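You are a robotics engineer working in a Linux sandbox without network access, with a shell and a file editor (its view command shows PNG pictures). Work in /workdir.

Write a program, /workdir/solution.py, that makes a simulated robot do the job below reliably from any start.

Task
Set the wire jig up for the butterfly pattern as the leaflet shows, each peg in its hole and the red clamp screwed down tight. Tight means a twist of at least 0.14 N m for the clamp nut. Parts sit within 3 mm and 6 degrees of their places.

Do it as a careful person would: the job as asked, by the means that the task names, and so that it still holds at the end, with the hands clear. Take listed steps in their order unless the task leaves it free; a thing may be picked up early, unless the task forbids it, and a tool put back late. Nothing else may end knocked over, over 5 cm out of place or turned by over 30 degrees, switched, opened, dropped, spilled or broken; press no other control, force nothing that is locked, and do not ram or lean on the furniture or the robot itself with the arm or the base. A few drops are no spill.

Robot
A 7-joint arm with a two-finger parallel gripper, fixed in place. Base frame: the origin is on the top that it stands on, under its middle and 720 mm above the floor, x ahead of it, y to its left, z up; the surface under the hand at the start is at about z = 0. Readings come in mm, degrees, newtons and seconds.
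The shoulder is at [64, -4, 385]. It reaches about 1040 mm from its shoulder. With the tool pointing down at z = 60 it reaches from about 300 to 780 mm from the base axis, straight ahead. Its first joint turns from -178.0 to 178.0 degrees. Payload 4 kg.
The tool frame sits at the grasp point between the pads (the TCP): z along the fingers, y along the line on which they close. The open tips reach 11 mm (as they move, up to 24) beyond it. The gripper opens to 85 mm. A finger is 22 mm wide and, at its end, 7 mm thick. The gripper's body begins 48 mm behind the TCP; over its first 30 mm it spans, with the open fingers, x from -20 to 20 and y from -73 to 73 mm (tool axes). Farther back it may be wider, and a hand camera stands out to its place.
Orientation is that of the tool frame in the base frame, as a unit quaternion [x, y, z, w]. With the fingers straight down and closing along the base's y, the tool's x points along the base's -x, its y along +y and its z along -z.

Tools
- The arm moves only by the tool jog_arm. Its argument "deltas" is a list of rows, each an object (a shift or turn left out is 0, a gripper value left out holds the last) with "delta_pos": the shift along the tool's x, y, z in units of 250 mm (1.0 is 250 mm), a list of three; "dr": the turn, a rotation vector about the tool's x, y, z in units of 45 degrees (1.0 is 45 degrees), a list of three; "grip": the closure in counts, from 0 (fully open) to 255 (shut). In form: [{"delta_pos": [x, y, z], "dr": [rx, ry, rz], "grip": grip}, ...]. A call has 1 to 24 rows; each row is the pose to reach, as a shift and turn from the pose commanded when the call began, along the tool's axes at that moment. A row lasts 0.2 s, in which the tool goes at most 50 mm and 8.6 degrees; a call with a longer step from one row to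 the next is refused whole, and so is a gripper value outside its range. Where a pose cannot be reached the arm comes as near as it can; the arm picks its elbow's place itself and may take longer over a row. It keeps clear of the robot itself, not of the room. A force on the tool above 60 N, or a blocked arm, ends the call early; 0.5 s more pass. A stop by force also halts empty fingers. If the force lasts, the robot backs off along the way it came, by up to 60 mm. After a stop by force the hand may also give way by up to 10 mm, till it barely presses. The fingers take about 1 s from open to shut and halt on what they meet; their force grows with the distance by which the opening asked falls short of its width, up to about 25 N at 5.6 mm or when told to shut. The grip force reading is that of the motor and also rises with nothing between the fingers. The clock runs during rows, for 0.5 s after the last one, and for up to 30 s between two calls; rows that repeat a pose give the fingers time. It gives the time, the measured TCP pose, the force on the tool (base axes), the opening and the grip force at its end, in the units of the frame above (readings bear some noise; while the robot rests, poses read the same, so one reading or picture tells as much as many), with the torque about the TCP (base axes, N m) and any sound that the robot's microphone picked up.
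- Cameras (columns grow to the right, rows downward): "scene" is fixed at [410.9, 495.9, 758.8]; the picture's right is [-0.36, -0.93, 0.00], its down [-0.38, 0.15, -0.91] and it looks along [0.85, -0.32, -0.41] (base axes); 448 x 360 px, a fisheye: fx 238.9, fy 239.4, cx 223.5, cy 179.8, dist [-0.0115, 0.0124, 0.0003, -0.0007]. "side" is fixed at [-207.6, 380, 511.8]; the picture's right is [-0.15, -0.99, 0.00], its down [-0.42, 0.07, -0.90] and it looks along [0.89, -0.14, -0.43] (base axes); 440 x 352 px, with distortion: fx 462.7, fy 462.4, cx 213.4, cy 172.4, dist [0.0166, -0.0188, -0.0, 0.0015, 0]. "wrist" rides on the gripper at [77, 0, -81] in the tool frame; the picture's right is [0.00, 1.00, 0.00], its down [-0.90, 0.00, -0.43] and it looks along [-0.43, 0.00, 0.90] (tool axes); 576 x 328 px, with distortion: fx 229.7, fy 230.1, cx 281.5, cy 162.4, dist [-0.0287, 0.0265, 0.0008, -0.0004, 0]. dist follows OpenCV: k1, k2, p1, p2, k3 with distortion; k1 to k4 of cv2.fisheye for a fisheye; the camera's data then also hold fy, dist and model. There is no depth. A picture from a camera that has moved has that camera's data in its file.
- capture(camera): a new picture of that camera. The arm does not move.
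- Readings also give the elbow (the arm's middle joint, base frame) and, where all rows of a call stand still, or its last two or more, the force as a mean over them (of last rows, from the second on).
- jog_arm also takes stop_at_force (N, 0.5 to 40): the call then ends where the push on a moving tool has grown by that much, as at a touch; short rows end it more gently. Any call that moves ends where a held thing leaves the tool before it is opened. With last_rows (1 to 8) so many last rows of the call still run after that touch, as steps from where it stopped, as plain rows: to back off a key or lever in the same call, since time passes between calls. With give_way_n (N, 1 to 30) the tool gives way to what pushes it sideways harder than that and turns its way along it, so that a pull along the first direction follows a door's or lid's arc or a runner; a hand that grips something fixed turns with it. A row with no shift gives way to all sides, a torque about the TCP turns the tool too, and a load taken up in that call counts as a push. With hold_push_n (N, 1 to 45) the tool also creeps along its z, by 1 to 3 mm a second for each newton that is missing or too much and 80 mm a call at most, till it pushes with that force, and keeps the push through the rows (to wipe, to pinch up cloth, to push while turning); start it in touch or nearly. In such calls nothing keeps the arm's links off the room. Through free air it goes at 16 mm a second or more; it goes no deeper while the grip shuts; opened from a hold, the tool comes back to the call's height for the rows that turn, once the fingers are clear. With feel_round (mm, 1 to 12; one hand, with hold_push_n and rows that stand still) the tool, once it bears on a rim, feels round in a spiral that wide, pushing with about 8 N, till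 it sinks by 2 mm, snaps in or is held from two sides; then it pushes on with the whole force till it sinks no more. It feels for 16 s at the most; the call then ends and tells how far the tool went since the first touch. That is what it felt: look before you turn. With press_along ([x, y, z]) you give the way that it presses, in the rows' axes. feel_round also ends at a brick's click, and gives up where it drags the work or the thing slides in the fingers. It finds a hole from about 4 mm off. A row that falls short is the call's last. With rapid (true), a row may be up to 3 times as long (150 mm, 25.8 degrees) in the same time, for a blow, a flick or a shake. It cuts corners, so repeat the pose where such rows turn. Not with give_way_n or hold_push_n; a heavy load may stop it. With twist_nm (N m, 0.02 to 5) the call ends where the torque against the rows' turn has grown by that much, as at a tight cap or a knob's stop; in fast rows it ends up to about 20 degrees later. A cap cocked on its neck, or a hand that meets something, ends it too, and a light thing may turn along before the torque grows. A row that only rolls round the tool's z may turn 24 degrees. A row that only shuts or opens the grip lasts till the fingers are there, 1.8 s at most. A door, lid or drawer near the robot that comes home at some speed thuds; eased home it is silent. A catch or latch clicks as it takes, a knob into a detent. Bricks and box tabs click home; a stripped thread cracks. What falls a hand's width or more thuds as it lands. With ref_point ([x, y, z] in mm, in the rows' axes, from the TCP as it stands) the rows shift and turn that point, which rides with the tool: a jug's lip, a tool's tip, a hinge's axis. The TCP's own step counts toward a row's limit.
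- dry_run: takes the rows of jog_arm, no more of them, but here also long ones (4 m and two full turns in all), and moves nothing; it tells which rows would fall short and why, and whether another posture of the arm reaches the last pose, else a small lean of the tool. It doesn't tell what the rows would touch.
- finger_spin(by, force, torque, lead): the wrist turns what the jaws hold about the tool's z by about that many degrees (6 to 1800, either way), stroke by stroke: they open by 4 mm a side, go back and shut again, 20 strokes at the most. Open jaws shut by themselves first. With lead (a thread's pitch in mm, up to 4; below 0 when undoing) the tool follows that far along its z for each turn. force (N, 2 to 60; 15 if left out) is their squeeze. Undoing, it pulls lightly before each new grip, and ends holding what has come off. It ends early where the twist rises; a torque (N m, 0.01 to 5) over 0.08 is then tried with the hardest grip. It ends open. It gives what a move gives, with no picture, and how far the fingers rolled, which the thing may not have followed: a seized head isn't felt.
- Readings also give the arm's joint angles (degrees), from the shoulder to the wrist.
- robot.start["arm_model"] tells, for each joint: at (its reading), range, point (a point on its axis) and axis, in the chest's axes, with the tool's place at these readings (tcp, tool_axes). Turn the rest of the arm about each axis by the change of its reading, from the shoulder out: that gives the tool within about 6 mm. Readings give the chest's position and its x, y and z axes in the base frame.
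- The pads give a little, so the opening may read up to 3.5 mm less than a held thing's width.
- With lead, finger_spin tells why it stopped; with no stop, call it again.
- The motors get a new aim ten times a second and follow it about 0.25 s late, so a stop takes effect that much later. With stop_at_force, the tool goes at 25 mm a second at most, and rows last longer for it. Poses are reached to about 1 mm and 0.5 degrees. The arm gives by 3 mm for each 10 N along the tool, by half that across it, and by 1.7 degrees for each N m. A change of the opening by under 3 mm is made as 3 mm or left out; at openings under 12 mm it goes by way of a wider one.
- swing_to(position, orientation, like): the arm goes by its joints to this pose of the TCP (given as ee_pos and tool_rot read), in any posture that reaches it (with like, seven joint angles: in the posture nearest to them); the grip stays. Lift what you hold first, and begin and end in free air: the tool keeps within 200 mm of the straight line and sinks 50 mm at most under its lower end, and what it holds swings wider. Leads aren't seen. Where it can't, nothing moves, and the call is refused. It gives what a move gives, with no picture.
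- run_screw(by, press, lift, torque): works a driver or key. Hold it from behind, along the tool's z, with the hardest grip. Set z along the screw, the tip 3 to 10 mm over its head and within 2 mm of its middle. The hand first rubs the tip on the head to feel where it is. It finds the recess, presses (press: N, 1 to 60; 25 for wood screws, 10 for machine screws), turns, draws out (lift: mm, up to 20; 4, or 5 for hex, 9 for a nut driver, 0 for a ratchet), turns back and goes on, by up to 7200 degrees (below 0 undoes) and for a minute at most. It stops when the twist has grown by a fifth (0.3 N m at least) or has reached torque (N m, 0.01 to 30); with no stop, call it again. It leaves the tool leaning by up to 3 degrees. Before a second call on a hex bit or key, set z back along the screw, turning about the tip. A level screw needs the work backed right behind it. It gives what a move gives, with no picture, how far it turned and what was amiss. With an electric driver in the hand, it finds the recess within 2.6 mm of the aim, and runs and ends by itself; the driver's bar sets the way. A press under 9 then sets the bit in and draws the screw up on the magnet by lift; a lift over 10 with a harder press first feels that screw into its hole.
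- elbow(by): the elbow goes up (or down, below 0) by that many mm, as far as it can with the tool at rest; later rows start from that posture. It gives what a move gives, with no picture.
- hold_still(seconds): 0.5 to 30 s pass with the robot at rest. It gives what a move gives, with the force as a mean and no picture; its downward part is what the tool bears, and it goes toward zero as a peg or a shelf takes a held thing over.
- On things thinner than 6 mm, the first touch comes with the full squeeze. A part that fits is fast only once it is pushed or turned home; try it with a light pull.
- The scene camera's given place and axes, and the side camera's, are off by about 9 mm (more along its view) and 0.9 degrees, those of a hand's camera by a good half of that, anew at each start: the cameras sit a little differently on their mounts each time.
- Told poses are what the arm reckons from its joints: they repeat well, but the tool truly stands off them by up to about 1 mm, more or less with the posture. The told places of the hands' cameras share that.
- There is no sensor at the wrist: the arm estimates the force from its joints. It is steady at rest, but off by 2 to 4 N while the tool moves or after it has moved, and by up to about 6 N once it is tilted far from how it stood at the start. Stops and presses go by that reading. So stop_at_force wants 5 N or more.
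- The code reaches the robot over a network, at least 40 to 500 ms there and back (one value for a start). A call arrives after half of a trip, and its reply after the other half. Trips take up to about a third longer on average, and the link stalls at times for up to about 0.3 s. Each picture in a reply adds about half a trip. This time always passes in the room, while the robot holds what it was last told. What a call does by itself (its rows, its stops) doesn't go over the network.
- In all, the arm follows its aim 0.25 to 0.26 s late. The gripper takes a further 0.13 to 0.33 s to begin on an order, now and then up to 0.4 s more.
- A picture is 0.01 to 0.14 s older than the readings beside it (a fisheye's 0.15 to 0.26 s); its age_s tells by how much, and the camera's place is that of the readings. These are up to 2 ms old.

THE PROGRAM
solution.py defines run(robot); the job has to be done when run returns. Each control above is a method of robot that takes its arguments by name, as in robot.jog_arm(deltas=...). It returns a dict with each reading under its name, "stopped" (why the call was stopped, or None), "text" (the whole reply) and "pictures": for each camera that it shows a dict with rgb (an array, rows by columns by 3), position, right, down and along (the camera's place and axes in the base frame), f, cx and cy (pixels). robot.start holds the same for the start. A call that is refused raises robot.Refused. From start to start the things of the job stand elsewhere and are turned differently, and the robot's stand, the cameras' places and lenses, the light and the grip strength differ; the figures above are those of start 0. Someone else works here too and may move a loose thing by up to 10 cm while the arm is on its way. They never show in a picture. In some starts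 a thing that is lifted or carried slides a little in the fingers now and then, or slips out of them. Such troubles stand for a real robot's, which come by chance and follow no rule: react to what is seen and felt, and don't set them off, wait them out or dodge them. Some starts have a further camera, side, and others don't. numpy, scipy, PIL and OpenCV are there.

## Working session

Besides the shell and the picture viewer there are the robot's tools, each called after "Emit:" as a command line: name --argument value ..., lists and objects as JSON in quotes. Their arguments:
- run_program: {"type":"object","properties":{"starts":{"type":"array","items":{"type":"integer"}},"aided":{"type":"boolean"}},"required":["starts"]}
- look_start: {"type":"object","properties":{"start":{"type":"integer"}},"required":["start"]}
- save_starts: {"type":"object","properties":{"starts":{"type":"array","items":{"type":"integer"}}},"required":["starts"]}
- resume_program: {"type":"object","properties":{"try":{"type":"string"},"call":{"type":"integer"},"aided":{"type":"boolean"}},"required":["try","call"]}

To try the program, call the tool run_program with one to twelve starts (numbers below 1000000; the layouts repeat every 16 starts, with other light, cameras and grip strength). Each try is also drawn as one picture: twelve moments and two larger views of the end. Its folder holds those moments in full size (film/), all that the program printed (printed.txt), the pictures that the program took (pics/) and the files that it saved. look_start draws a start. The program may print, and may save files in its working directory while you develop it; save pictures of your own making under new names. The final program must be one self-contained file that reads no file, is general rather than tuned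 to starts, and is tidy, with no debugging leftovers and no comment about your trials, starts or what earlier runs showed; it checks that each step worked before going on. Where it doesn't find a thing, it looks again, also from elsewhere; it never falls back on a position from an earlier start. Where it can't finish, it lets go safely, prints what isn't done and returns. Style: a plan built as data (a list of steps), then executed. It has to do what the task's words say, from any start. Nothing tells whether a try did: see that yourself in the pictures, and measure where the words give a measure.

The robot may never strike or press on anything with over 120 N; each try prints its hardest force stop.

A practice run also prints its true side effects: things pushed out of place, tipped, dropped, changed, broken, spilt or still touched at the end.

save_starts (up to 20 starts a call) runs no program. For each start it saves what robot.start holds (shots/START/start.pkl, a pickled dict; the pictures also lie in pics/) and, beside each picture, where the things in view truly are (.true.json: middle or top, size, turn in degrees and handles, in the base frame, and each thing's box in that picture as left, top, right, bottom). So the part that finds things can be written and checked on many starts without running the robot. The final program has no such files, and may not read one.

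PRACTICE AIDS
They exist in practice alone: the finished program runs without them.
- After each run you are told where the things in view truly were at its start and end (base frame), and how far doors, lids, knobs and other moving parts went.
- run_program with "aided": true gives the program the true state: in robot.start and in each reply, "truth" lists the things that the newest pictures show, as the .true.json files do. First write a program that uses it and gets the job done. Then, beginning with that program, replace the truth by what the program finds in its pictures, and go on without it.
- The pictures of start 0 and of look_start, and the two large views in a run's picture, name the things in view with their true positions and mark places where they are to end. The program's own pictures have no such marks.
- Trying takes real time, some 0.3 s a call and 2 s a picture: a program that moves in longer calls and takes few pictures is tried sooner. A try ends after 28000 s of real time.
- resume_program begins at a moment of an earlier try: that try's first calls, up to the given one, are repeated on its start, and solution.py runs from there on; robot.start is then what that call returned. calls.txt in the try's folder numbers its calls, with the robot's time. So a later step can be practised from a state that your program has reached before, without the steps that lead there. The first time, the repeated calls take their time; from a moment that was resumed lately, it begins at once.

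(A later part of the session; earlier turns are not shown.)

```bash
cd /workdir && cat src/c_view.py src/d_parts.py
```

```text
# ---------------------------------------------------------------------------------------------------------- pictures

def told_camera(picture):
    axes = np.column_stack([picture['right'], picture['down'], picture['along']])
    return Pose(picture['position'], Rotation.from_matrix(axes).as_matrix())


def sample(image, pixels):
    """Interpolates an image at an array of pixels."""
    xy = np.clip(pixels, 0, np.array(image.shape[1::-1]) - 1.001)
    whole = xy.astype(int)
    x, y = whole[..., 0], whole[..., 1]
    a, b = np.moveaxis(xy - whole, -1, 0)
    if image.ndim == 3:
        a, b = a[..., None], b[..., None]
    upper, lower = (image[row, x] * (1 - a) + image[row, x + 1] * a for row in (y, y + 1))
    return upper * (1 - b) + lower * b


def above(value, limit, softness):
    return np.clip(0.5 + (value - limit) / softness, 0, 1)


class View:
    """A picture of the hand camera, freed of its colour cast, with the camera's place."""

    def __init__(self, picture, fingertips, mount_error, cast, relief=None):
        raw = picture['rgb'].astype(np.float32)
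        self.glare = above(raw.min(axis=2), 238, 25)
        self.sheen = above(raw[..., :2].min(axis=2), 212, 24)
        self.rgb = raw / (cast + (1 - cast) * self.glare[..., None]).astype(np.float32)
        self.lens = np.array([[picture['f'], 0, picture['cx']], [0, picture['fy'], picture['cy']], [0, 0, 1]])
        self.dist = np.array(picture['dist'], float)
        self.told = told_camera(picture)
        self.camera = self.told.changed(mount_error)
        self.tips = np.sort(self.pixels(fingertips), axis=0)
        self.relief = relief

    def pixels(self, points):
        seen = self.camera.local(points)
        x, y = np.moveaxis(np.clip(seen[..., :2] / np.maximum(seen[..., 2:], 1.0), -2, 2), -1, 0)
        k1, k2, p1, p2, k3 = self.dist
        r2 = x * x + y * y
        scale = 1 + r2 * (k1 + r2 * (k2 + r2 * k3))
        u = x * scale + 2 * p1 * x * y + p2 * (r2 + 2 * x * x)
        v = y * scale + 2 * p2 * x * y + p1 * (r2 + 2 * y * y)
        return np.stack([u, v], -1) * np.diag(self.lens)[:2] + self.lens[:2, 2]

    def on_plane(self, pixels, plane):
        """Where the rays of the pixels meet a frame's xy plane, in that frame."""
        flat = cv2.undistortPoints(np.array(pixels, float).reshape(-1, 1, 2), self.lens, self.dist)[:, 0]
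        rays = np.c_[flat, np.ones(len(flat))] @ self.camera.R.T @ plane.R
        eye = plane.local(self.camera.p)
        return eye - rays * (eye[2] / np.minimum(rays[:, 2:], -0.05))

    def shows(self, pixels, margin=2):
        return np.all((pixels >= margin) & (pixels < np.array(self.rgb.shape[1::-1]) - margin), axis=-1)

    def shows_clear(self, pixels):
        """Whether pixels lie in the picture and clear of the fingers: above them or between them."""
        (left, top), (right, _) = self.tips
        return self.shows(pixels) & ((pixels[..., 1] < top) | (pixels[..., 0] > left) & (pixels[..., 0] < right))

    def colours(self, points):
        return sample(self.rgb, self.pixels(points))

    @cached_property
    def paints(self):
        """For each colour of the kit, how well each pixel matches it, from 0 to 1."""
        r, g, b = np.moveaxis(np.log(cv2.GaussianBlur(self.rgb, (0, 0), 0.7) + 6), -1, 0)
        bright, red, blue = (r + g + b) / 3, r - g, b - g
        pale = above(-abs(blue + 0.06), -0.13, 0.08) * above(-abs(red - 0.04), -0.1, 0.04) * above(bright, 3.8, 0.4)
        creamy = np.maximum(above(cv2.blur(red / 2 - blue, (3, 3)), 0.035, 0.05), 0.15 + 0.45 * self.glare)
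        around = cv2.medianBlur(np.uint8(bright * 40), 15).astype(np.float32) / 40
        unmarked = above(cv2.erode(bright, np.ones((3, 3))) - around, -0.45, 0.3)
        return {'white': pale * creamy * unmarked,
                'blue': above(blue - red, 0.25, 0.15) * above(blue, 0.1, 0.1),
                'brass': above(-blue, 0.48, 0.12) * above(-red, -0.6, 0.1),
                'red': above(red, 0.52, 0.15) * above(blue, -0.45, 0.1),
                'felt': above(-red, 0.04, 0.04) * above(-blue, 0.08, 0.06) * above(blue, -0.36, 0.06)}

    @cached_property
    def edges(self):
        """For each pixel, the doubled angle of the gradient, as a vector that is 1 long on the ridge of a clear edge."""
        red, green, blue = np.moveaxis(cv2.GaussianBlur(self.rgb, (0, 0), 0.8), -1, 0)
        grey = (red + green + blue) / 3
        channels = np.dstack([grey, 1.5 * (red - green), 1.5 * (blue - green)])
        gx, gy = (cv2.Sobel(channels, cv2.CV_32F, *order, scale=1 / 8) for order in ((1, 0), (0, 1)))
        xx, yy, xy = (gx * gx).sum(2), (gy * gy).sum(2), (gx * gy).sum(2)
        peak = cv2.dilate(xx + yy, np.ones((5, 5))) + (0.015 * cv2.blur(grey, (7, 7)) + 0.7) ** 2
        return np.dstack([(xx - yy) / peak, 2 * xy / peak])

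    @cached_property
    def spots(self):
        """The middles of small dark spots on a pale, colourless ground."""
        smooth = cv2.GaussianBlur(self.rgb, (0, 0), 0.6)
        grey = smooth.max(axis=2)
        ground = cv2.morphologyEx(grey, cv2.MORPH_CLOSE, cv2.getStructuringElement(cv2.MORPH_ELLIPSE, (25, 25)))
        depth = 1 - grey / np.maximum(ground, 1)
        dark = (depth > np.maximum(0.2, 0.55 * cv2.dilate(depth, np.ones((9, 9))))) & (ground > 35)
        _, labels, boxes, _ = cv2.connectedComponentsWithStats(dark.astype(np.uint8))
        spots = []
        for label, (x, y, w, h, area) in enumerate(boxes[1:], 1):
            roundish = 3 <= area <= 330 and 0.4 < w / h < 2.5 and area > 0.5 * w * h
            if not roundish or not self.shows(np.array([[x, y], [x + w, y + h]]), 3).all():
                continue
            window = np.s_[y - 3:y + h + 3, x - 3:x + w + 3]
            inside = cv2.dilate((labels[window] == label).astype(np.uint8), np.ones((3, 3))) > 0
            around = np.median(smooth[window][~inside], axis=0)
            weight = np.clip(0.9 - grey[window] / max(around.max(), 1), 0, 0.6) * inside
            if around.min() > 0.75 * around.max() and around.max() > 35 and weight.any():
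                rows, columns = np.indices(weight.shape)
                spots.append([x - 3 + np.average(columns, weights=weight), y - 3 + np.average(rows, weights=weight)])
        return np.reshape(spots, (-1, 2))


def paint_seen(views, paint, points, blur=1):
    """The best match of a colour at the points in any of the views."""
    best = np.zeros(points.shape[:-1])
    for view in views:
        pixels = view.pixels(points)
        best = np.maximum(best, sample(cv2.blur(view.paints[paint], (blur, blur)), pixels) * view.shows_clear(pixels))
    return best


# --------------------------------------------------------------------------------------------------------- the plate

def hole_places(cells):
    return np.c_[(cells - (np.array(GRID) - 1) / 2) * PITCH, np.zeros(len(cells))]


def fit_holes(view, plate):
    """Fits an endless grid of holes, starting from a guess. Gives the frame and the cells of the holes, or None."""
    if len(view.spots) < 10:
        return None
    for slack in (4.0, 2.0, 1.0):
        seen = view.on_plane(view.spots, plate)
        cells = np.round(seen[:, :2] / PITCH + (np.array(GRID) - 1) / 2)
        places = hole_places(cells)
        good = (apart(seen, places) < slack) & (np.abs(places).max(axis=1) < 200)
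        if good.sum() < 10 or np.ptp(cells[good], axis=0).min() < 2:
            return None
        fit = least_squares(lambda x: (view.pixels(plate.changed(x).place(places[good])) - view.spots[good]).ravel(),
                            np.zeros(6), loss='cauchy', f_scale=0.5 * slack)
        plate = plate.changed(fit.x)
    if plate.R[2, 2] < 0.997 or np.median(np.abs(fit.fun)) > 0.25:
        return None
    return plate, cells[good].astype(int)


def on_grid(cells, shift=(0, 0)):
    return np.all((cells >= shift) & (cells < np.add(shift, GRID)), axis=1)


def follow_plate(view, plate):
    """The plate's frame as this view shows it, if it is still about where it was, else None."""
    fit = fit_holes(view, plate)
    if fit and np.sum(~on_grid(fit[1])) <= 2 and np.linalg.norm(fit[0].p - plate.p) < 4:
        return fit[0]
    return None


def whole_grid(view, guess):
    """Fits the grid and shifts it by whole holes onto the plate, if the view leaves no doubt where that is."""
    fit = fit_holes(view, guess)
    if not fit:
        return None
    plate, cells = fit
    shifts = list(product(range(-9, 10), repeat=2))
    counts = np.array([on_grid(cells, shift).sum() for shift in shifts])
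    second, best = np.argsort(counts)[-2:]
    if counts[best] < max(22, counts[second] + 2):
        return None
    return Pose(plate.place(np.r_[shifts[best], 0] * PITCH), plate.R)


def stud_side_ahead(view, plate):
    """The plate has a wide margin on the stud's side; as far out on the other side there is felt."""
    strip = flat_grid(90, 4, 4).reshape(-1, 3)
    ahead, behind = (np.median(view.colours(plate.place(strip + [0, y, 0])), axis=0) for y in (88, -88))
    return behind[1] / behind.mean() - ahead[1] / ahead.mean() > 0.035 and ahead.sum() > behind.sum()


def find_plate(view, height):
    """The plate's frame from a view of all of it, given its rough height, or None."""
    if len(view.spots) < 22:
        return None
    flat = view.on_plane(view.spots, Pose(height * UP, np.eye(3)))[:, :2]
    spots = flat @ [1, 1j]

    def fitting(origin, stride, span):
        cells = (spots - origin) / stride
        return (abs(cells - np.round(cells)) < 0.17) & (abs(cells) < span), np.round(cells)

    pairs = [(spots[i], spots[j] - spots[i]) for i, j in cKDTree(flat).query_pairs(1.25 * PITCH)]
    pairs = [pair for pair in pairs if abs(pair[1]) > 0.75 * PITCH]
    for origin, stride in sorted(pairs, key=lambda pair: -fitting(*pair, 3.3)[0].sum())[:8]:
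        for span in (3.3, 6, 10):
            good, cells = fitting(origin, stride, span)
            stride, origin = np.linalg.lstsq(np.c_[cells[good], np.ones(good.sum())], spots[good], rcond=None)[0]
        hole = view.camera.p + (np.array([origin.real, origin.imag, height]) - view.camera.p) * PITCH / abs(stride)
        for quarter in range(4):
            R = turn((np.angle(stride, deg=True) + 90 * quarter) * UP)
            plate = whole_grid(view, Pose(hole - R @ hole_places(np.array([GRID]) // 2)[0], R))
            if plate and stud_side_ahead(view, plate):
                return plate
    return None


def calibrate(sightings):
    """From (view, plate) seen from several sides: the error of the camera's told mount, the plate, the misfit."""
    first = sightings[0][1]

    def misfit(x):
        offsets = [first.changed(x[6:]).inverse().times(view.told.changed(x[:6])).times(view.camera.inverse()).times(plate)
                   for view, plate in sightings]
        return np.concatenate([np.r_[offset.p, 2 * turn_of(offset.R)] for offset in offsets] + [0.002 * x[:6]])

    fit = least_squares(misfit, np.zeros(12))
    return fit.x[:6], first.changed(fit.x[6:]), np.abs(fit.fun).max()


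def colour_cast(sightings):
    """The camera's colour cast, from the bare metal between the holes."""
    between = [[x, y, 0] for x in (-70, -50, -10, 10, 50, 70) for y in (-40, -20, 20, 40)]
    colours = np.concatenate([view.colours(plate.place(between)) for view, plate in sightings])
    colours = colours[colours.max(axis=1) <= max(235, np.percentile(colours.max(axis=1), 15))]
    return np.median(colours / colours.mean(axis=1, keepdims=True), axis=0)


def find_board(views, plate):
    """The frame of the felt, turned like the plate, and half its size."""
    cells = flat_grid(420, 300, 4) + FELT * UP
    felt = np.uint8(paint_seen(views, 'felt', plate.place(cells), 3) > 0.5)
    felt[np.all(np.abs(cells[..., :2] - PLATE_MIDDLE) < np.add(PLATE_HALF, 20), axis=-1)] = 1
    _, labels = cv2.connectedComponents(cv2.morphologyEx(felt, cv2.MORPH_OPEN, np.ones((3, 3))))
    points = cells[labels == labels[labels.shape[0] // 2, labels.shape[1] // 2]]
    R = turn(wrapped(cv2.minAreaRect(np.float32(points[:, :2]))[2], 90) * UP)
    low, high = (points @ R).min(axis=0), (points @ R).max(axis=0)
    return plate.times(Pose(R @ (low + high) / 2, R)), (high - low)[:2] / 2 + 4


# --------------------------------------------------------------------------------------------------------- the parts
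# Outlines are worked out for N poses at once, from the eye's place in the part's frame. Each piece of one is: points
# (N, K, 3), the stretch of edge that each point stands for (N, K, 3), and whether the eye sees it (N, K).

def ring(middle, radius, angles):
    out = np.stack([np.cos(angles), np.sin(angles), 0 * angles], -1)
    return middle[:, None] + radius * out, np.cross(UP, out) * radius * np.diff(angles[:, :2])[:, None]


def cylinder_outline(eye, radius, height):
    facing = np.arctan2(eye[:, 1:2], eye[:, :1])
    flank = np.arccos(radius / np.maximum(np.hypot(eye[:, :1], eye[:, 1:2]), radius))
    cap = np.copysign(height / 2, eye[:, 2:]) * UP
    around = np.linspace(-np.pi, np.pi, 18, endpoint=False)
    yield *ring(cap, radius, facing + around), (np.abs(eye[:, 2:]) > height / 2) | (np.abs(around) < flank)
    yield *ring(-cap, radius, facing + flank * np.linspace(-0.87, 0.87, 8)), np.repeat(flank > 0, 8, axis=1)
    sides = ring(0 * cap, radius, facing + flank * [-1, 1])[0]
    lines = np.concatenate([sides + z * height * UP for z in (-0.375, -0.125, 0.125, 0.375)], axis=1)
    yield lines, np.broadcast_to(height / 4 * UP, lines.shape), np.repeat(flank > 0, 8, axis=1)


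def box_outline(eye, size):
    for axis, signs in product(range(3), product((1, -1), repeat=2)):
        count = max(2, round(size[axis] / 8))
        stretch = np.eye(3)[axis] * size[axis] / count
        middle = np.insert(signs, axis, 0) * size / 2
        line = np.broadcast_to(middle + np.outer(np.arange(count) - (count - 1) / 2, stretch), (len(eye), count, 3))
        seen = np.any((eye - middle) * middle > 0, axis=1, keepdims=True)
        yield line, np.broadcast_to(stretch, line.shape), np.repeat(seen, count, axis=1)


def body_outline(kind, eye):
    if kind.round:
        yield from cylinder_outline(eye, kind.width / 2, kind.height)
    else:
        yield from box_outline(eye, np.array([kind.length, kind.width, kind.height]))
    face = np.copysign(kind.height / 2, eye[:, 2:]) * UP
    angles = np.tile(np.linspace(0, 2 * np.pi, 8, endpoint=False), (len(eye), 1))
    for x, radius in kind.bores:
        yield *ring(face + x * AHEAD, radius, angles), np.repeat(np.abs(eye[:, 2:]) > kind.height, 8, axis=1)


def shank_outline(kind, eye):
    middle = -(kind.height + kind.shank) / 2 * UP
    for points, stretches, seen in cylinder_outline(eye - middle, SHANK_RADIUS, kind.shank):
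        points = points + middle
        rays = eye[:, None] - points
        at_head = points + rays * (-kind.height / 2 - points[..., 2:]) / np.maximum(rays[..., 2:], 1e-6)
        yield points, stretches, seen & (apart(at_head, 0) > kind.width / 2)


def traced(view, kind, places, axes, outline):
    """An outline at each pose: its pixels, how well edges run along it there, its lengths, and those in sight."""
    eye = np.einsum('nji,nj->ni', axes, view.camera.p - places)
    points, stretches, seen = (np.concatenate(pieces, axis=1) for pieces in zip(*outline(kind, eye)))
    points, onward = (local @ axes.transpose(0, 2, 1) + places[:, None] for local in (points, points + stretches / 10))
    pixels = view.pixels(points)
    dx, dy = np.moveaxis(view.pixels(onward) - pixels, -1, 0) * 10
    length = np.hypot(dx, dy) + 1e-9
    edge = sample(view.edges, pixels)
    match = (edge[..., 0] * (dy * dy - dx * dx) - edge[..., 1] * 2 * dx * dy) / length ** 2
    in_sight = seen & view.shows_clear(pixels) & ~view.relief.hides(points, view.camera.p)
    return pixels, match, length * seen, length * in_sight


def paint_match(view, kind, pixels):
    """The share of the part's colour within an outline and just outside it, and of sheen that may veil it."""
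    angles = np.radians(np.arange(0, 360, 30))
    ways = np.c_[np.cos(angles), np.sin(angles)]
    rim = np.take_along_axis(pixels, np.argmax(pixels @ ways.T, axis=1)[..., None], axis=1)
    inner = np.concatenate([rim - 2.5 * ways, (rim + rim.mean(axis=1, keepdims=True)) / 2], axis=1)
    inside, outside = (sample(view.paints[kind.paint], points).mean(axis=1) for points in (inner, rim + 2.5 * ways))
    return inside, outside, (kind.paint == 'brass') * sample(view.sheen, inner).mean(axis=1)


def likeness(views, kind, places, axes):
    """How well the part matches the views at each of the poses, from 0 to about 0.9."""
    total, count = np.zeros(len(places)), np.zeros(len(places))
    for view in views:
        shown = np.flatnonzero(view.shows_clear(view.pixels(places)))
        for first in range(0, len(shown), 3000):
            batch = shown[first:first + 3000]
            pixels, match, length, clear = traced(view, kind, places[batch], axes[batch], body_outline)
            edges = (match * clear).sum(1) / np.maximum(clear.sum(1), 1)
            inside, outside, sheen = paint_match(view, kind, pixels)
            weight = above(clear.sum(1) / length.sum(1), 0.8, 0.4)
            total[batch] += weight * (0.7 * edges * np.minimum(0.4 + inside + sheen, 1) + 0.3 * (inside - outside))
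            count[batch] += weight
    return total / np.maximum(count, 1)


def shank_likeness(views, kind, pose):
    """How well the views show a bare steel shank where a peg in this pose has it."""
    matched = shown = 0
    tip = pose.place(-(kind.height / 2 + kind.shank - 1) * UP)
    for view in views:
        _, match, _, clear = traced(view, kind, pose.p[None], pose.R[None], shank_outline)
        bare = 1 - 0.7 * paint_seen([view], kind.paint, tip, 3)
        matched, shown = matched + bare * (match * clear).sum(), shown + clear.sum()
    return matched / (shown + 20)


def stands_on_head(views, kind, pose):
    """Whether the views show a shank on the top of a standing peg, whose face is otherwise plain."""
    face = flat_grid(kind.width / 2, kind.width / 2, kind.width / 16).reshape(-1, 3)
    face = face[apart(face, 0) < 0.4 * kind.width] + np.copysign(kind.height / 2, pose.R[2, 2]) * UP
    plane = np.c_[face[:, :2], np.ones(len(face))]
    blemishes = []
    for view in views:
        pixels = view.pixels(pose.place(face))
        if view.shows_clear(pixels).all():
            sight = unit(pose.local(view.camera.p))
            off_shank = np.min([apart(face + rise * sight / abs(sight[2]), 0) for rise in range(kind.shank)], axis=0)
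            hidden, plain = off_shank < SHANK_RADIUS - 0.25, off_shank > min(4, np.percentile(off_shank, 75))
            colours = np.log(sample(view.rgb, pixels) + 6)
            odd = np.linalg.norm(colours - plane @ np.linalg.lstsq(plane[plain], colours[plain], rcond=None)[0], axis=1)
            blemishes.append(odd[hidden].mean() - odd[plain].mean())
    return sum(blemishes) > len(blemishes) * (0.06 if kind.paint == 'white' else 0.35)


@dataclass(eq=False)
class Find:
    kind: Kind
    pose: Pose
    score: float = 0.0

    @property
    def flat(self):
        """Whether its axis stands upright, either way up."""
        return abs(self.pose.R[2, 2]) > 0.985

    @property
    def drop(self):
        """How far its body reaches below its middle."""
        kind, upward = self.kind, np.abs(self.pose.R[2])
        if kind.round:
            return (upward[2] * kind.height + np.hypot(*upward[:2]) * kind.width) / 2
        return upward @ [kind.length, kind.width, kind.height] / 2

    @property
    def credible(self):
        return self.score > (0.27 if self.kind.paint == 'white' else 0.4)

    @property
    def worth_a_look(self):
        return self.score > (0.24 if self.kind.paint == 'white' else 0.3)


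def refined(views, find, free_height=False, free_tilt=False):
    """Climbs from a find to the best match near it."""
    kind, pose = find.kind, find.pose
    shifts = [AHEAD, LEFT, UP] if free_height else [AHEAD, LEFT]
    if free_tilt:
        turns = pose.R.T[:2 if kind.round else 3]
    else:
        turns = [] if kind.round and find.flat else [UP]
    moves = [np.r_[v, 0, 0, 0] for v in shifts] + [np.r_[0, 0, 0, v] * 90 / max(kind.length, kind.height) for v in turns]
    steps = np.array([signs for signs in product((0, 1, -1), repeat=len(moves)) if np.count_nonzero(signs) < 4]) @ moves
    size = 1.6 if free_height else 0.8
    for _ in range(40):
        places, axes = pose.p + size * steps[:, :3], turn(size * steps[:, 3:]) @ pose.R
        scores = likeness(views, kind, places, axes)
        best = np.argmax(scores)
        if scores[best] > scores[0] + 1e-4:
            pose = Pose(places[best], axes[best])
        elif size > 0.15:
            size /= 2
        else:
            break
    return Find(kind, pose, scores[best])


def propped(views, find):
    """The better match of a part that leans on something, or None if it rests squarely."""
    tilts = [turn(angle * axis) for axis in np.eye(3)[:2] for angle in (25, -25)] + [np.eye(3)]
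    starts = (Find(find.kind, Pose(find.pose.p, find.pose.R @ tilt)) for tilt in tilts)
    best = max((refined(views, start, True, True) for start in starts), key=lambda f: f.score)
    upward = np.abs(best.pose.R[2])
    square = max(upward[2], np.hypot(*upward[:2]) if find.kind.round else upward[1]) > 0.985
    return None if square or best.score < find.score + 0.04 else best


def spot(views, kind, cells, orientations, most):
    """The best matches for a part with its middle at one of the cells, best first."""
    places = np.repeat(cells, len(orientations), axis=0)
    axes = np.tile(orientations, (len(cells), 1, 1))
    scores = likeness(views, kind, places, axes)
    finds = []
    while len(finds) < most and scores.max(initial=0) > 0.15:
        best = np.argmax(scores)
        finds.append(Find(kind, Pose(places[best], axes[best]), scores[best]))
        scores[apart(places, places[best]) < 0.8 * kind.width] = 0
    return finds


def spot_near(views, kind, pose, radius, free_height=False):
    """The best match for a part that stands about as expected."""
    finds = spot(views, kind, pose.p + flat_grid(radius, radius, 1.5).reshape(-1, 3), pose.R[None], 1)
    return refined(views, finds[0], free_height) if finds else Find(kind, pose)


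def resting_ways(kind):
    """The ways in which a part can rest, each as the height of its middle and its possible orientations."""
    headings = turn(np.outer(np.arange(0, 180, 15 if kind.round else 10), UP))
    upright = np.eye(3)[None] if kind.round else headings
    on_shank = [(kind.height / 2 + kind.shank, upright)] if kind.shank else []
    return [(kind.height / 2, upright), (kind.width / 2, headings @ turn(90 * AHEAD)), *on_shank]


def distinct(views, finds, known):
    """The finds, best first, without those that overlap a better one or a known part, in space or in every view."""
    kept = []
    for find in sorted(finds, key=lambda f: -f.score):
        rays = [unit(view.camera.p - find.pose.p) for view in views if view.shows_clear(view.pixels(find.pose.p))]
        rivals = [(other.pose.p - find.pose.p, (other.kind.width + find.kind.width) / 2)
                  for other in kept + known if other.kind.paint == find.kind.paint]
        own_room = all(apart(offset, 0) > 0.9 * width for offset, width in rivals)
        own_sight = any(all(np.linalg.norm(np.cross(offset, ray)) > 0.6 * width for offset, width in rivals) for ray in rays)
        if own_room and own_sight:
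            kept.append(find)
    return kept
```

```bash
cd /workdir && cat x3.py src/z_dev.py t20.py t16.py lg.py ed.py; ls runs | tail -30
```

```text
import random as _rnd
_dropped=set(); _aim=Job.aim; _P=0.45; _flipped=set()
def _aim2(self, step, held, axes):
    if self.load and step not in _dropped:
        _dropped.add(step); rnd=_rnd.Random(str(self.robot.start['pictures']['wrist']['rgb'].sum())+str(step))
        if rnd.random()<(_P if step.kind in (SMALL,MEDIUM) else 0.8):
            arm=self.arm; frac=rnd.choice([0,rnd.random(),rnd.random(),1])
            goal=self.over(Pose(self.seat(step).p-axes@held,axes).raised(40),arm.opening)
            path=[arm.pose]+arm.path(arm.pose,goal,20); k=round(frac*(len(path)-1))
            for _ in range(30):
                R=hand_axes(arm.bearing(path[k].p)+rnd.uniform(-80,80),rnd.choice([-1,1])*rnd.uniform(15,35))
                p=self.over(Pose(path[k].p,R),50)
                if not arm.strain(p): break
            else: p=path[k]
            self.travel(p); arm.grip(min(85,self.load[1].span+10)); arm.grip(0)
            print(f'DROP {step.kind.name} at',np.round(self.plate.local(arm.pose.p)[:2]))
            return None
    return _aim(self, step, held, axes)
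Job.aim=_aim2
_co=Job.carry_out
def _co2(self,step):
    try: _co(self,step)
    except Stuck as e:
        print('STUCK',e); _state['stuck']=_state.get('stuck',0)+1
        raise
Job.carry_out=_co2


# ---- development wrapper (not part of the final program)
import pickle as _pk, time as _tm, traceback as _tb, builtins as _bi
_log = open('log.txt', 'w'); _state = {'n': 0, 'clock': 0, 'depth': 0, 'truth': []}
def _w(*a): _log.write('  ' * _state['depth'] + ' '.join(str(x) for x in a) + '\n'); _log.flush()
def print(*a):
    _w('##', *a)
    if not str(a[0]).startswith('Done') and not ('did not reach' in str(a[0]) and _state.get('prev','').startswith('DROP')): _bi.print(f"[{_state['clock']:.0f}s c{_state['n']}]", *a)
    _state['prev'] = str(a[0])
def _f(x):
    if isinstance(x, Find): return f"<{x.kind.name} {np.round(x.pose.p,1).tolist()} ax{np.round(x.pose.R[:,2],2).tolist()} s{x.score:.2f}>"
    if isinstance(x, Pose): return f"P{np.round(x.p,1).tolist()}h{heading(x.R[:,0]):.1f}"
    if isinstance(x, Grasp): return f"G({_f(x.hand)} lean{x.lean} span{x.span} open{x.opening} held{np.round(x.held.p,1).tolist()} c{x.cost:.0f})"
    if isinstance(x, Way): return f'W({_f(x.grasp)} put {_f(x.put)} c{x.cost:.0f} {x.direct})'
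    if isinstance(x, View): return f"V{getattr(x,'n','')}"
    if isinstance(x, Kind): return x.name
    if isinstance(x, Step): return str(x)
    if isinstance(x, (list, tuple)): return '[' + ', '.join(_f(y) for y in x) + ']'
    if isinstance(x, np.ndarray): return str(np.round(x, 2).tolist()) if x.size < 8 else 'arr'
    if isinstance(x, (float, np.floating)): return f'{x:.2f}'
    return str(x) if isinstance(x, (int, str, bool, np.bool_, type(None))) else ''
def _trace(owner, name):
    fn = owner[name] if isinstance(owner, dict) else getattr(owner, name)
    def g(*a, **k):
        _w(f"> {name} t{_state['clock']:.0f} c{_state['n']}", *[_f(x) for x in a]); _state['depth'] += 1; t = _tm.process_time()
        try: r = fn(*a, **k)
        finally: _state['depth'] -= 1
        _w(f'< {name} ({_tm.process_time()-t:.1f})', _f(r)); return r
    owner.__setitem__(name, g) if isinstance(owner, dict) else setattr(owner, name, g)
for _n in 'fit tighten search examine next_part take aim insert lower check sits spin survey find_plate_again set_down track_plate settled'.split(): _trace(Job, _n)
for _n in 'best_way by_way_of_felt into_the_open'.split(): _trace(Planner, _n)
for _n in 'spot_near calibrate find_board shank_likeness stands_on_head'.split(): _trace(globals(), _n)
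_trace(Arm, 'feel_for_hole')
_view = Job.view
def _view2(self):
    v = _view(self); v.n = _state['n']
    _pk.dump({'pictures': _state['shot']['pictures'], 'truth': _state['shot'].get('truth', []), 'state': {k: x for k, x in self.arm.reading.items() if k != 'pictures'}, 'cal': (self.mount_error, self.cast),
              'plate': self.plate and (self.plate.p, self.plate.R), 'board': self.board and (self.board[0].p, self.board[0].R, self.board[1]), 'done': [PLAN.index(s) for s in self.done]}, open(f'v{v.n:03d}.pkl', 'wb'))
    return v
Job.view = _view2
class _Proxy:
    def __init__(s, r): s._r = r; s.start = r.start; s.Refused = r.Refused
    def __getattr__(s, name):
        def g(**k):
            r = getattr(s._r, name)(**k); _state['n'] += 1
            if name == 'capture': _state['shot'] = r; _w(f". c{_state['n']} capture"); return r
            _state['clock'] = r.get('clock', 0)
            extra = {x: r[x] for x in r if 'sound' in x or 'heard' in x or 'rolled' in x or 'touch' in x}
            _w(f". c{_state['n']} t{_state['clock']} {name} {len(k.get('deltas', []))} {[x for x in k if x != 'deltas']} {r['ee_pos']} F{r['ft_force']} w{r['grip_width']} g{r['gripper_force']} j{np.round(r['joint angles']).astype(int).tolist()}", (r['stopped'] or '')[:70], extra or '')
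            st = r['stopped'] or ''
            if st and not any(x in st for x in ('as was asked', 'it sank', 'rose to')): _bi.print(f"[{_state['clock']:.0f}s c{_state['n']}] STOP {st[:80]}")
            if 'feel_round' in k: _state['felt'] = _state.get('felt', 0) + 1
            return r
        return g
_run = run
def run(robot):
    try: _run(_Proxy(robot))
    finally: _bi.print('felt', _state.get('felt', 0))
# planner coverage on made-up strays
from t15 import *; import time
Pose,Find,UP,AHEAD,turn=g['Pose'],g['Find'],g['UP'],g['AHEAD'],g['turn']
def setup(tag):
    run=R(tag); ov=overview(run,40); v=rview(g,run,sorted(int(f[-7:-4]) for f in glob.glob(run+'/v*.pkl'))[16]); j=job_at(v); j.overview=ov
    st=int(run.split('start')[1])
    class Rb: start=pickle.load(open(f'shots/{st}/start.pkl','rb'))
    j.arm=g['Arm'](Rb); j.racks=[]
    for o in ov:
        for t in o.truth:
            if t['name'] in K or t['name']=='wire clamp':
                k=K.get(t['name'],K['clamp']); p=np.array(t['centre'])+[0,0,k.shank/2]
                if all(np.linalg.norm(p-f.pose.p)>5 for f in j.racks): j.racks.append(Find(k,Pose(p,np.eye(3)),1))
    return j
def make(j,rng,where):
    i=int(rng.integers(0,14)); step=g['PLAN'][i]; k=step.kind; j.done=g['PLAN'][:i]; left=[]
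    for kk in g['KINDS']:
        same=sorted([f for f in j.racks if f.kind==kk],key=lambda f:j.plate.local(f.pose.p)[0]); left+=same[:j.wanted(kk)-(kk==k)]
    j.loose=left
    for _ in range(200):
        r=rng.random(); lying=r<(0.85 if k.shank else 0.2); side=rng.choice([-1,1])
        h=rng.uniform(0,360) if rng.random()<0.6 else rng.choice([0,180])+rng.normal()*3
        Rr=turn(h*UP)@turn((90 if lying else 180*bool(k.shank))*AHEAD); ext=k.hull@Rr.T
        if where=='wall':
            y=rng.uniform(-40,95); a,b=sorted([side*100.3,side*149.7]); x=a-ext[:,0].min() if rng.random()<0.5 else b-ext[:,0].max(); z=-16
        elif where=='channel': x,y,z=side*rng.uniform(100,150),rng.uniform(-60,125),-16
        elif where=='rack': x,y,z=side*rng.uniform(155,245),rng.uniform(-40,118),-2
        elif where=='plate': x,y,z=rng.uniform(-95,95),rng.uniform(-65,93),0
        elif where=='felt': x,y,z=rng.uniform(-280,280),rng.uniform(-140,130),-16
        elif where=='table': x,y,z=rng.uniform(-280,330),rng.uniform(165,260),-40
        f=Find(k,Pose(j.plate.place([x,y,z]),Rr),1); f.pose=f.pose.raised(f.drop)
        pts=j.plate.local(f.pose.place(np.concatenate([k.hull*s for s in (1,.7,.3)]+[k.hull*[1,1,0]])))
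        if z==-16 and (np.any((abs(pts[:,0])<100)&(abs(pts[:,1]-14)<84)) or np.any((abs(abs(pts[:,0])-200)<50)&(abs(pts[:,1]-39)<84))): continue
        if any(g['apart'](j.plate.place(pts),o.pose.p).min()<o.kind.length/2 for o in left+j.fitted()) or g['apart'](pts[:,:2],(0,81)).min()<12: continue
        return f,step
    return make(j,rng,where)
def wrist(arm,pose):
    reach=pose.p-arm.wrist*pose.R[:,2]-arm.shoulder; span=np.linalg.norm(reach)
    corner=np.arccos(np.clip((arm.forearm**2+span**2-arm.upper_arm**2)/(2*arm.forearm*span),-1,1))
    w=g['hand_axes'](g['heading'](reach),90+np.degrees(np.arcsin(reach[2]/span)-corner)).T@pose.R
    return g['heading'](-w[:,2]),g['heading']([w[2,0],-w[2,1]]),np.degrees(np.arccos(w[2,2])),span
def paths(j,f,w,step):
    arm=j.arm; arm.reading={**arm.reading,'joint angles':[0]*7}
    def lookpose(p,tw):
        for le in (-5,-15,5,15,30,-30):
            Rr=g['hand_axes'](arm.bearing(p)+tw,le); q=Pose(p-Rr@[0,0,100],Rr)
            if not arm.strain(q): return q
        return lookpose(p,0) if tw else q
    st=[lookpose(f.pose.p,0),w.grasp.hand.raised(45),w.put.raised(45),lookpose(w.put.p,60 if w.direct else -75)]; out=''
    for n,(a,b) in enumerate(zip(st,st[1:])):
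        x=np.array([wrist(arm,p) for p in [a]+arm.path(a,b,10)]); x[:,:2]=np.unwrap(x[:,:2],period=360,axis=0)
        if abs(x[:,0]).max()>150 or abs(x[:,1]).max()>165 or x[:,2].min()<6 or x[:,2].max()>112 or x[:,3].max()>max(728,x[0,3],x[-1,3]) or x[:,3].min()<260: out+=f" PATH{n} sw{abs(x[:,0]).max():.0f} ro{abs(x[:,1]).max():.0f} b{x[:,2].min():.0f} sp{x[:,3].max():.0f}"
    return out
if __name__=='__main__':
    j=setup(sys.argv[1]); rng=np.random.default_rng(int(sys.argv[4]) if len(sys.argv)>4 else 0)
    for where in sys.argv[2].split(','):
        for _ in range(int(sys.argv[3])):
            f,step=make(j,rng,where); t=time.time(); w=j.planner(f).best_way(f,j.seat(step)); t=time.time()-t
            s=f"{where} {f.kind.name[:7]} {j.plate.local(f.pose.p)[:2].round().astype(int).tolist()} ax{(f.pose.R[:,2].round(1)+0).tolist()} {t:.0f}s "
            if w: gr=w.grasp; s+=f"{'D' if w.direct else 'felt' if gr.square else 'ANY'} c{w.cost:.0f} g{gr.cost:.0f} l{gr.lean} sp{gr.span:.0f}+{gr.opening-gr.span:.0f} x{gr.held.p[0]:.0f} st{j.arm.strain(gr.hand):.0f}"+('' if w.direct else f" pl{np.degrees(np.arcsin(w.put.R[2,0])):.0f} to{j.plate.local(w.put.place(gr.held.p))[:2].round().astype(int).tolist()}")
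            s+=paths(j,f,w,step) if w else 'NONE'
            if not w or 'PATH' in s or 'ANY' in s or w.grasp.cost>110 or w.cost>250 or t>15: print(s,flush=True)
# one line per take of a stray part, with the truth
from t14 import *
for tag in sys.argv[1:]:
  for run in sorted(glob.glob('runs/'+tag)):
    L=open(run+'/log.txt').read().split('\n'); print(run); views=None; vs=sorted(int(f[-7:-4]) for f in glob.glob(run+'/v*.pkl'))
    for i,l in enumerate(L):
        if re.search('## (DROP|FLIP|STUCK|No way|The .* does not)',l): print('   ',l.strip()[3:60])
        m=re.search(r'> take t\d+ c(\d+)  <(.*?) (\[.*?\]) ax(\[.*?\]) s(\S+)> G\(P(\[.*?\])h(\S+) lean(\S+) span(\S+) open(\S+) held(\[.*?\]) c(\d+)',l)
        if not m: continue
        c=int(m[1]); k=K[m[2]]; p=np.array(eval(m[3])); ax=np.array(eval(m[4]))
        j=next(n for n in range(i,len(L)) if '< take' in L[n]); ok=L[j].split()[-1]
        if ax[2]>.99 and ok=='True' and int(m[12])<25: continue
        d=load(run,f'v{max(v for v in vs if v<=c):03d}'); o=np.array([*d['plate'][0][:2],0])
        class V: truth=d['truth']
        mid=p-ax*k.shank/2; t=truth([V],k,mid)
        low=[x.split()[-1] for x in L[i:j] if '< lower' in x]; sp=[x.split()[-1][:-1] for x in L[i:j] if '< spot_near' in x]; w=re.findall(r' w(\S+) g(\S+)',''.join(L[i:j]))[-1:]
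        print(f"  c{c} {k.name[:7]} {np.round(p-o).astype(int).tolist()} ax{ax.round(1).tolist()} s{m[5]} err",t and (mid-t['centre']).round().astype(int).tolist(),'tilt',t and t['tilt'],f"| h{float(m[7]):.0f} l{m[8]} sp{m[9]} o{m[10]} x{eval(m[11])[0]:.0f} c{m[12]} |",*sp,*low,*w[0],ok[0])
import sys,re,glob
r=glob.glob('/workdir/runs/'+sys.argv[1])[0]; a,b=int(sys.argv[2]),int(sys.argv[3]); c=0
for l in open(r+'/log.txt'):
    m=re.search(r'\bc(\d+) ',l) if l.strip()[:1] in '.>' else None
    if m: c=int(m[1])
    if a<=c<=b:
        x=l.strip()
        if re.match(r'> (spot_near|shank|track|sits|search|settled|lower|next_part|to_|feel|spin|find_|set_down|aim)|< (examine|next_part|fit|insert|survey|find_|set_down|check|spin)|\. c\d+ capture',x): continue
        if x.startswith('.') and 'stop' not in x and 'feel' not in x and 'spin' not in x and len(sys.argv)<5: continue
        x=re.sub(r"\[('\w+',? ?)+\]|jog_arm |stopped in row|the force on the tool.*| j\[.*?\]|\(\d+\.\d\) |ax\[0.0, 0.0, 1.0\] |; the commanded.*",'',x)
        print(x[:230])
class Ed:
    def __init__(s,p): s.p='/workdir/src/'+p; s.s=open(s.p).read()
    def __call__(s,a,b):
        assert s.s.count(a)==1,(s.s.count(a),a)
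        s.s=s.s.replace(a,b); open(s.p,'w').write(s.s)
015_start2
016_start1
017_start3
017_start4
017_start6
017_start7
018_start8
018_start9
019_start10
019_start11
019_start12
019_start14
020_start16
020_start17
020_start18
020_start19
021_start33
021_start37
022_start16
022_start17
022_start18
022_start19
023_start20
023_start22
023_start35
024_start21
024_start25
024_start27
024_start28
024_start29
```

```bash
cd /workdir && cat t15.py t14.py; python3 t16.py 024_start21 024_start25 | grep -iE "clamp  ?|runs" | cut -c1-200 | head -60
```

```text
from t14 import *; from vis import sheet; import cv2
def overview(run,upto=9999):
    L=open(run+'/log.txt').read(); ms=[[int(x.strip()[1:]) for x in m.split(',')] for m in re.findall(r'> find_board .*?\[(V.*?)\]',L)]
    return [rview(g,run,n) for n in [m for m in ms if m[-1]<=upto][-1]]
if __name__=='__main__':
    run=R(sys.argv[1]); ns=list(map(int,sys.argv[2:])); views=[rview(g,run,n) for n in ns]; j=job_at(views[-1]); ov=overview(run,ns[0])
    rel=g['Relief'](*j.board,j.plate,ov+views,j.fitted())
    h=np.clip((rel.height-10)*5,0,255).astype('u1').T[::-1][80:-80,80:-80]
    sheet([np.repeat(cv2.resize(h,None,fx=3,fy=3,interpolation=0)[...,None],3,2),np.hstack([views[-1].raw,np.repeat((views[-1].paints['felt']*255).astype('u1')[...,None],3,2)])],1,'view/v.png')
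    for y in (230,240): print([int(rel.height[rel.index(np.array([[x,y,0]]))][0]) for x in range(578,650,2)])
# replays every examine / survey of the given runs offline and compares with the truth
from ds import *; import time
g=code(); K={k.name:k for k in g['KINDS']}
def job_at(v,done=None):
    j=g['Job'].__new__(g['Job']); j.plate=v.plate; j.board=v.board; j.done=[g['PLAN'][i] for i in v.d['done']]; j.loose=[]; j.failed=[]; j.load=None; j.relief=None; return j
def truth(views,k,p):
    T=[t for v in views for t in v.truth if k.name.split()[-1] in t['name'] and k.name.split()[0] in t['name'] and ('nut' in t['name'])==('nut' in k.name)]
    return min(T,key=lambda t:np.linalg.norm(np.subtract(t['centre'],p)),default=None)
class NoRelief:
    def hides(s,p,e): return np.zeros(p.shape[:-1],bool)
if __name__=='__main__':
  for tag in sys.argv[1:]:
    for run in sorted(glob.glob('runs/'+tag)):
        L=open(run+'/log.txt').read().split('\n'); nsurvey=0; last=None
        for i,l in enumerate(L):
            m=re.search(r'> search .*?\[(V.*?)\] \[(.*?)\] (\[.*?\]) (\S+)',l)
            if not m: continue
            views=[rview(g,run,int(x.strip()[1:])) for x in m[1].split(',')]; j=job_at(views[-1]); pt=np.array(eval(m[3])); kinds=[K[x.strip()] for x in m[2].split(',')]
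            if m[4]!='150':
                j.board=g['find_board'](views,j.plate); over=views
            key=(len(j.done),m[4]!='150')
            nsurvey=nsurvey+1 if key==last else 0; last=key
            if nsurvey>2: continue
            rel=g['Relief'](*j.board,j.plate,over,[])
            out=[]
            for r in (rel,):
                for v in views: v.relief=r
                t0=time.time(); fs=j.search(views,kinds,pt,float(m[4])); dt=time.time()-t0; s=[]
                for f in fs:
                    t=truth(views,f.kind,f.pose.p); d=g['apart'](t['centre'],f.pose.p) if t else 99
                    if (d>8 or not (j.racked(f) or f.score>0.6)) and (f.credible or m[4]!='150'): s.append(f"{'GHOST ' if d>8 else ''}{f.kind.name[:7]}{np.round(j.plate.local(f.pose.p)).astype(int).tolist()}{f.score:.2f}")
                out.append(f'{len(fs)} '+' '.join(s))
            if len(out[0])>3 or m[4]!='150': print(run[5:],m[1][:4],'S' if m[4]!='150' else 'E',f'{dt:.1f}s',out[0],flush=True)
runs/024_start21
    DROP clamp at [-0. 81.]
  c668 clamp [20, 76, 49] ax[0.9, 0.4, 0.0] s0.41 err [4, 4, -7] tilt 43 | h-30 l0 sp35.2061683408275 o49.2061683408275 x0 c39 | s0.32 -0.56 10.0 39.5 T
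  c690 clamp [148, -95, 33] ax[0.0, -1.0, 0.0] s0.81 err [0, 2, 0] tilt 90 | h10 l0 sp18.034082343642826 o32.03408234364282 x0 c30 | s0.89 -0.03 10.0 39.6 T
  c711 clamp [148, -95, 33] ax[0.0, -1.0, 0.0] s0.80 err [-1, 1, 0] tilt 90 | h10 l0 sp17.884781498617468 o31.884781498617468 x0 c30 | s0.86 -0.23 10.0 39.7 T
  c732 clamp [148, -94, 33] ax[0.0, -1.0, 0.0] s0.79 err [-1, 1, 0] tilt 90 | h10 l0 sp18.183190058134738 o32.18319005813474 x0 c30 | s0.87 -0.52 10.0 39.4 T
  c753 clamp [148, -95, 33] ax[0.0, -1.0, 0.0] s0.79 err [0, 2, 0] tilt 90 | h10 l0 sp17.735289121950764 o31.735289121950764 x0 c30 | s0.87 -0.24 10.0 39.3 T
  c774 clamp [149, -95, 33] ax[0.0, -1.0, 0.0] s0.80 err [0, 2, 0] tilt 90 | h10 l0 sp17.585606814585972 o31.585606814585972 x0 c30 | s0.88 -0.54 10.0 39.3 T
  c795 clamp [148, -94, 33] ax[0.0, -1.0, 0.0] s0.79 err [0, 2, 0] tilt 90 | h10 l0 sp18.034082343642826 o32.03408234364282 x0 c30 | s0.89 -0.43 10.0 39.4 T
  c816 clamp [153, -95, 33] ax[0.0, -1.0, 0.0] s0.79 err [0, 2, 0] tilt 90 | h10 l0 sp17.884781498617468 o31.884781498617468 x0 c30 | s0.88 0.07 10.0 39.9 T
  c837 clamp [148, -95, 33] ax[0.0, -1.0, 0.0] s0.80 err [0, 2, 0] tilt 90 | h10 l0 sp18.183190058134738 o32.18319005813474 x0 c30 | s0.88 -0.12 10.0 40.2 T
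  c858 clamp [149, -94, 33] ax[0.0, -1.0, 0.0] s0.80 err [0, 2, 0] tilt 90 | h10 l0 sp17.884781498617468 o31.884781498617468 x0 c30 | s0.87 -0.13 10.0 39.9 T
  c879 clamp [154, -94, 33] ax[0.0, -1.0, 0.0] s0.80 err [0, 2, 0] tilt 90 | h10 l0 sp18.183190058134738 o32.18319005813474 x0 c30 | s0.86 -0.52 10.0 40.1 T
  c900 clamp [148, -94, 33] ax[0.0, -1.0, 0.0] s0.79 err [-1, 1, 0] tilt 90 | h10 l0 sp17.735289121950768 o31.735289121950768 x0 c30 | s0.88 0.16 10.0 40.5 T
  c921 clamp [148, -94, 33] ax[-0.0, -1.0, 0.0] s0.80 err [-1, 2, 0] tilt 90 | h10 l0 sp18.33210304526937 o32.33210304526937 x0 c30 | s0.88 -0.62 10.0 40.1 T
  c942 clamp [148, -94, 33] ax[-0.0, -1.0, 0.0] s0.80 err [0, 1, 0] tilt 90 | h10 l0 sp18.48081971030827 o32.48081971030827 x0 c30 | s0.88 -0.51 10.0 39.4 T
  c963 clamp [148, -94, 33] ax[0.0, -1.0, 0.0] s0.80 err [0, 2, 0] tilt 90 | h10 l0 sp18.034082343642826 o32.03408234364282 x0 c30 | s0.88 0.17 10.0 39.6 T
  c984 clamp [148, -94, 33] ax[0.0, -1.0, 0.0] s0.79 err [-1, 2, 0] tilt 90 | h10 l0 sp17.735289121950768 o31.735289121950768 x0 c30 | s0.89 0.76 10.0 39.4 T
    STUCK the clamp could not be fitted
runs/024_start25
    DROP clamp at [ 0. 81.]
  c525 clamp [-15, 68, 54] ax[0.9, -0.2, -0.4] s0.68 err [0, 0, 1] tilt 61 | h60 l0 sp28.825808580883947 o42.825808580883944 x0 c35 | s0.63 -1.05 10.0 32.3 T
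  c547 clamp [242, -99, 33] ax[0.0, -1.0, 0.0] s0.77 err [-1, -1, 0] tilt 90 | h0 l5 sp10.157025806330248 o24.157025806330246 x-0 c34 | s0.86 -0.40 10.0 31.9 T
  c568 clamp [237, -95, 36] ax[0.0, -1.0, 0.0] s0.69 err [0, 0, 0] tilt 90 | h10 l0 sp18.034082343642826 o32.03408234364282 x0 c31 | s0.80 -0.09 10.0 31.3 T
  c589 clamp [238, -96, 36] ax[-0.0, -1.0, 0.0] s0.68 err [-1, 0, 0] tilt 90 | h10 l0 sp18.183190058134738 o32.18319005813474 x0 c31 | s0.79 -0.29 10.0 32.0 T
  c610 clamp [237, -95, 36] ax[0.0, -1.0, 0.0] s0.69 err [0, -1, 0] tilt 90 | h10 l0 sp17.735289121950764 o31.735289121950764 x0 c31 | s0.80 -0.10 10.0 31.4 T
  c631 clamp [237, -95, 33] ax[0.0, -1.0, 0.0] s0.64 err [0, 0, -3] tilt 90 | h10 l0 sp17.585606814585972 o31.585606814585972 x0 c31 | s0.79 0.49 10.0 31.9 T
  c652 clamp [237, -95, 33] ax[0.0, -1.0, 0.0] s0.76 err [0, 0, 0] tilt 90 | h10 l0 sp18.183190058134738 o32.18319005813474 x0 c31 | s0.83 -0.59 10.0 31.7 T
  c673 clamp [236, -95, 36] ax[0.0, -1.0, 0.0] s0.67 err [0, 0, 0] tilt 90 | h10 l0 sp17.735289121950768 o31.735289121950768 x0 c31 | s0.79 -0.40 10.0 31.5 T
  c694 clamp [234, -95, 36] ax[-0.0, -1.0, 0.0] s0.66 err [0, -1, 0] tilt 90 | h10 l0 sp18.183190058134734 o32.183190058134734 x0 c31 | s0.79 -0.39 10.0 31.3 T
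  c715 clamp [236, -95, 36] ax[0.0, -1.0, 0.0] s0.68 err [0, 0, 0] tilt 90 | h10 l0 sp17.735289121950768 o31.735289121950768 x0 c31 | s0.79 0.10 10.0 31.9 T
  c736 clamp [236, -96, 33] ax[-0.0, -1.0, 0.0] s0.58 err [0, 0, -3] tilt 90 | h10 l0 sp18.77765770567436 o32.77765770567436 x0 c31 | s0.78 -0.36 10.0 31.5 T
  c757 clamp [238, -95, 33] ax[-0.0, -1.0, 0.0] s0.76 err [0, 0, 0] tilt 90 | h10 l0 sp18.33210304526937 o32.33210304526937 x0 c31 | s0.83 0.02 10.0 31.7 T
  c778 clamp [237, -95, 36] ax[0.0, -1.0, 0.0] s0.68 err [0, 0, 0] tilt 90 | h10 l0 sp18.034082343642826 o32.03408234364282 x0 c31 | s0.81 -0.39 10.0 31.8 T
  c799 clamp [236, -95, 36] ax[0.0, -1.0, 0.0] s0.68 err [-1, -1, 0] tilt 90 | h10 l0 sp17.884781498617468 o31.884781498617468 x0 c31 | s0.78 -0.40 10.0 32.5 T
  c820 clamp [236, -94, 37] ax[0.0, -1.0, 0.0] s0.69 err [0, 0, 1] tilt 90 | h10 l0 sp17.884781498617468 o31.884781498617468 x0 c31 | s0.79 -0.40 10.0 32.1 T
  c841 clamp [233, -94, 37] ax[0.0, -1.0, 0.0] s0.67 err [0, 0, 1] tilt 90 | h10 l0 sp17.735289121950764 o31.735289121950764 x0 c31 | s0.80 -0.40 10.0 31.7 T
    STUCK the clamp could not be fitted
```

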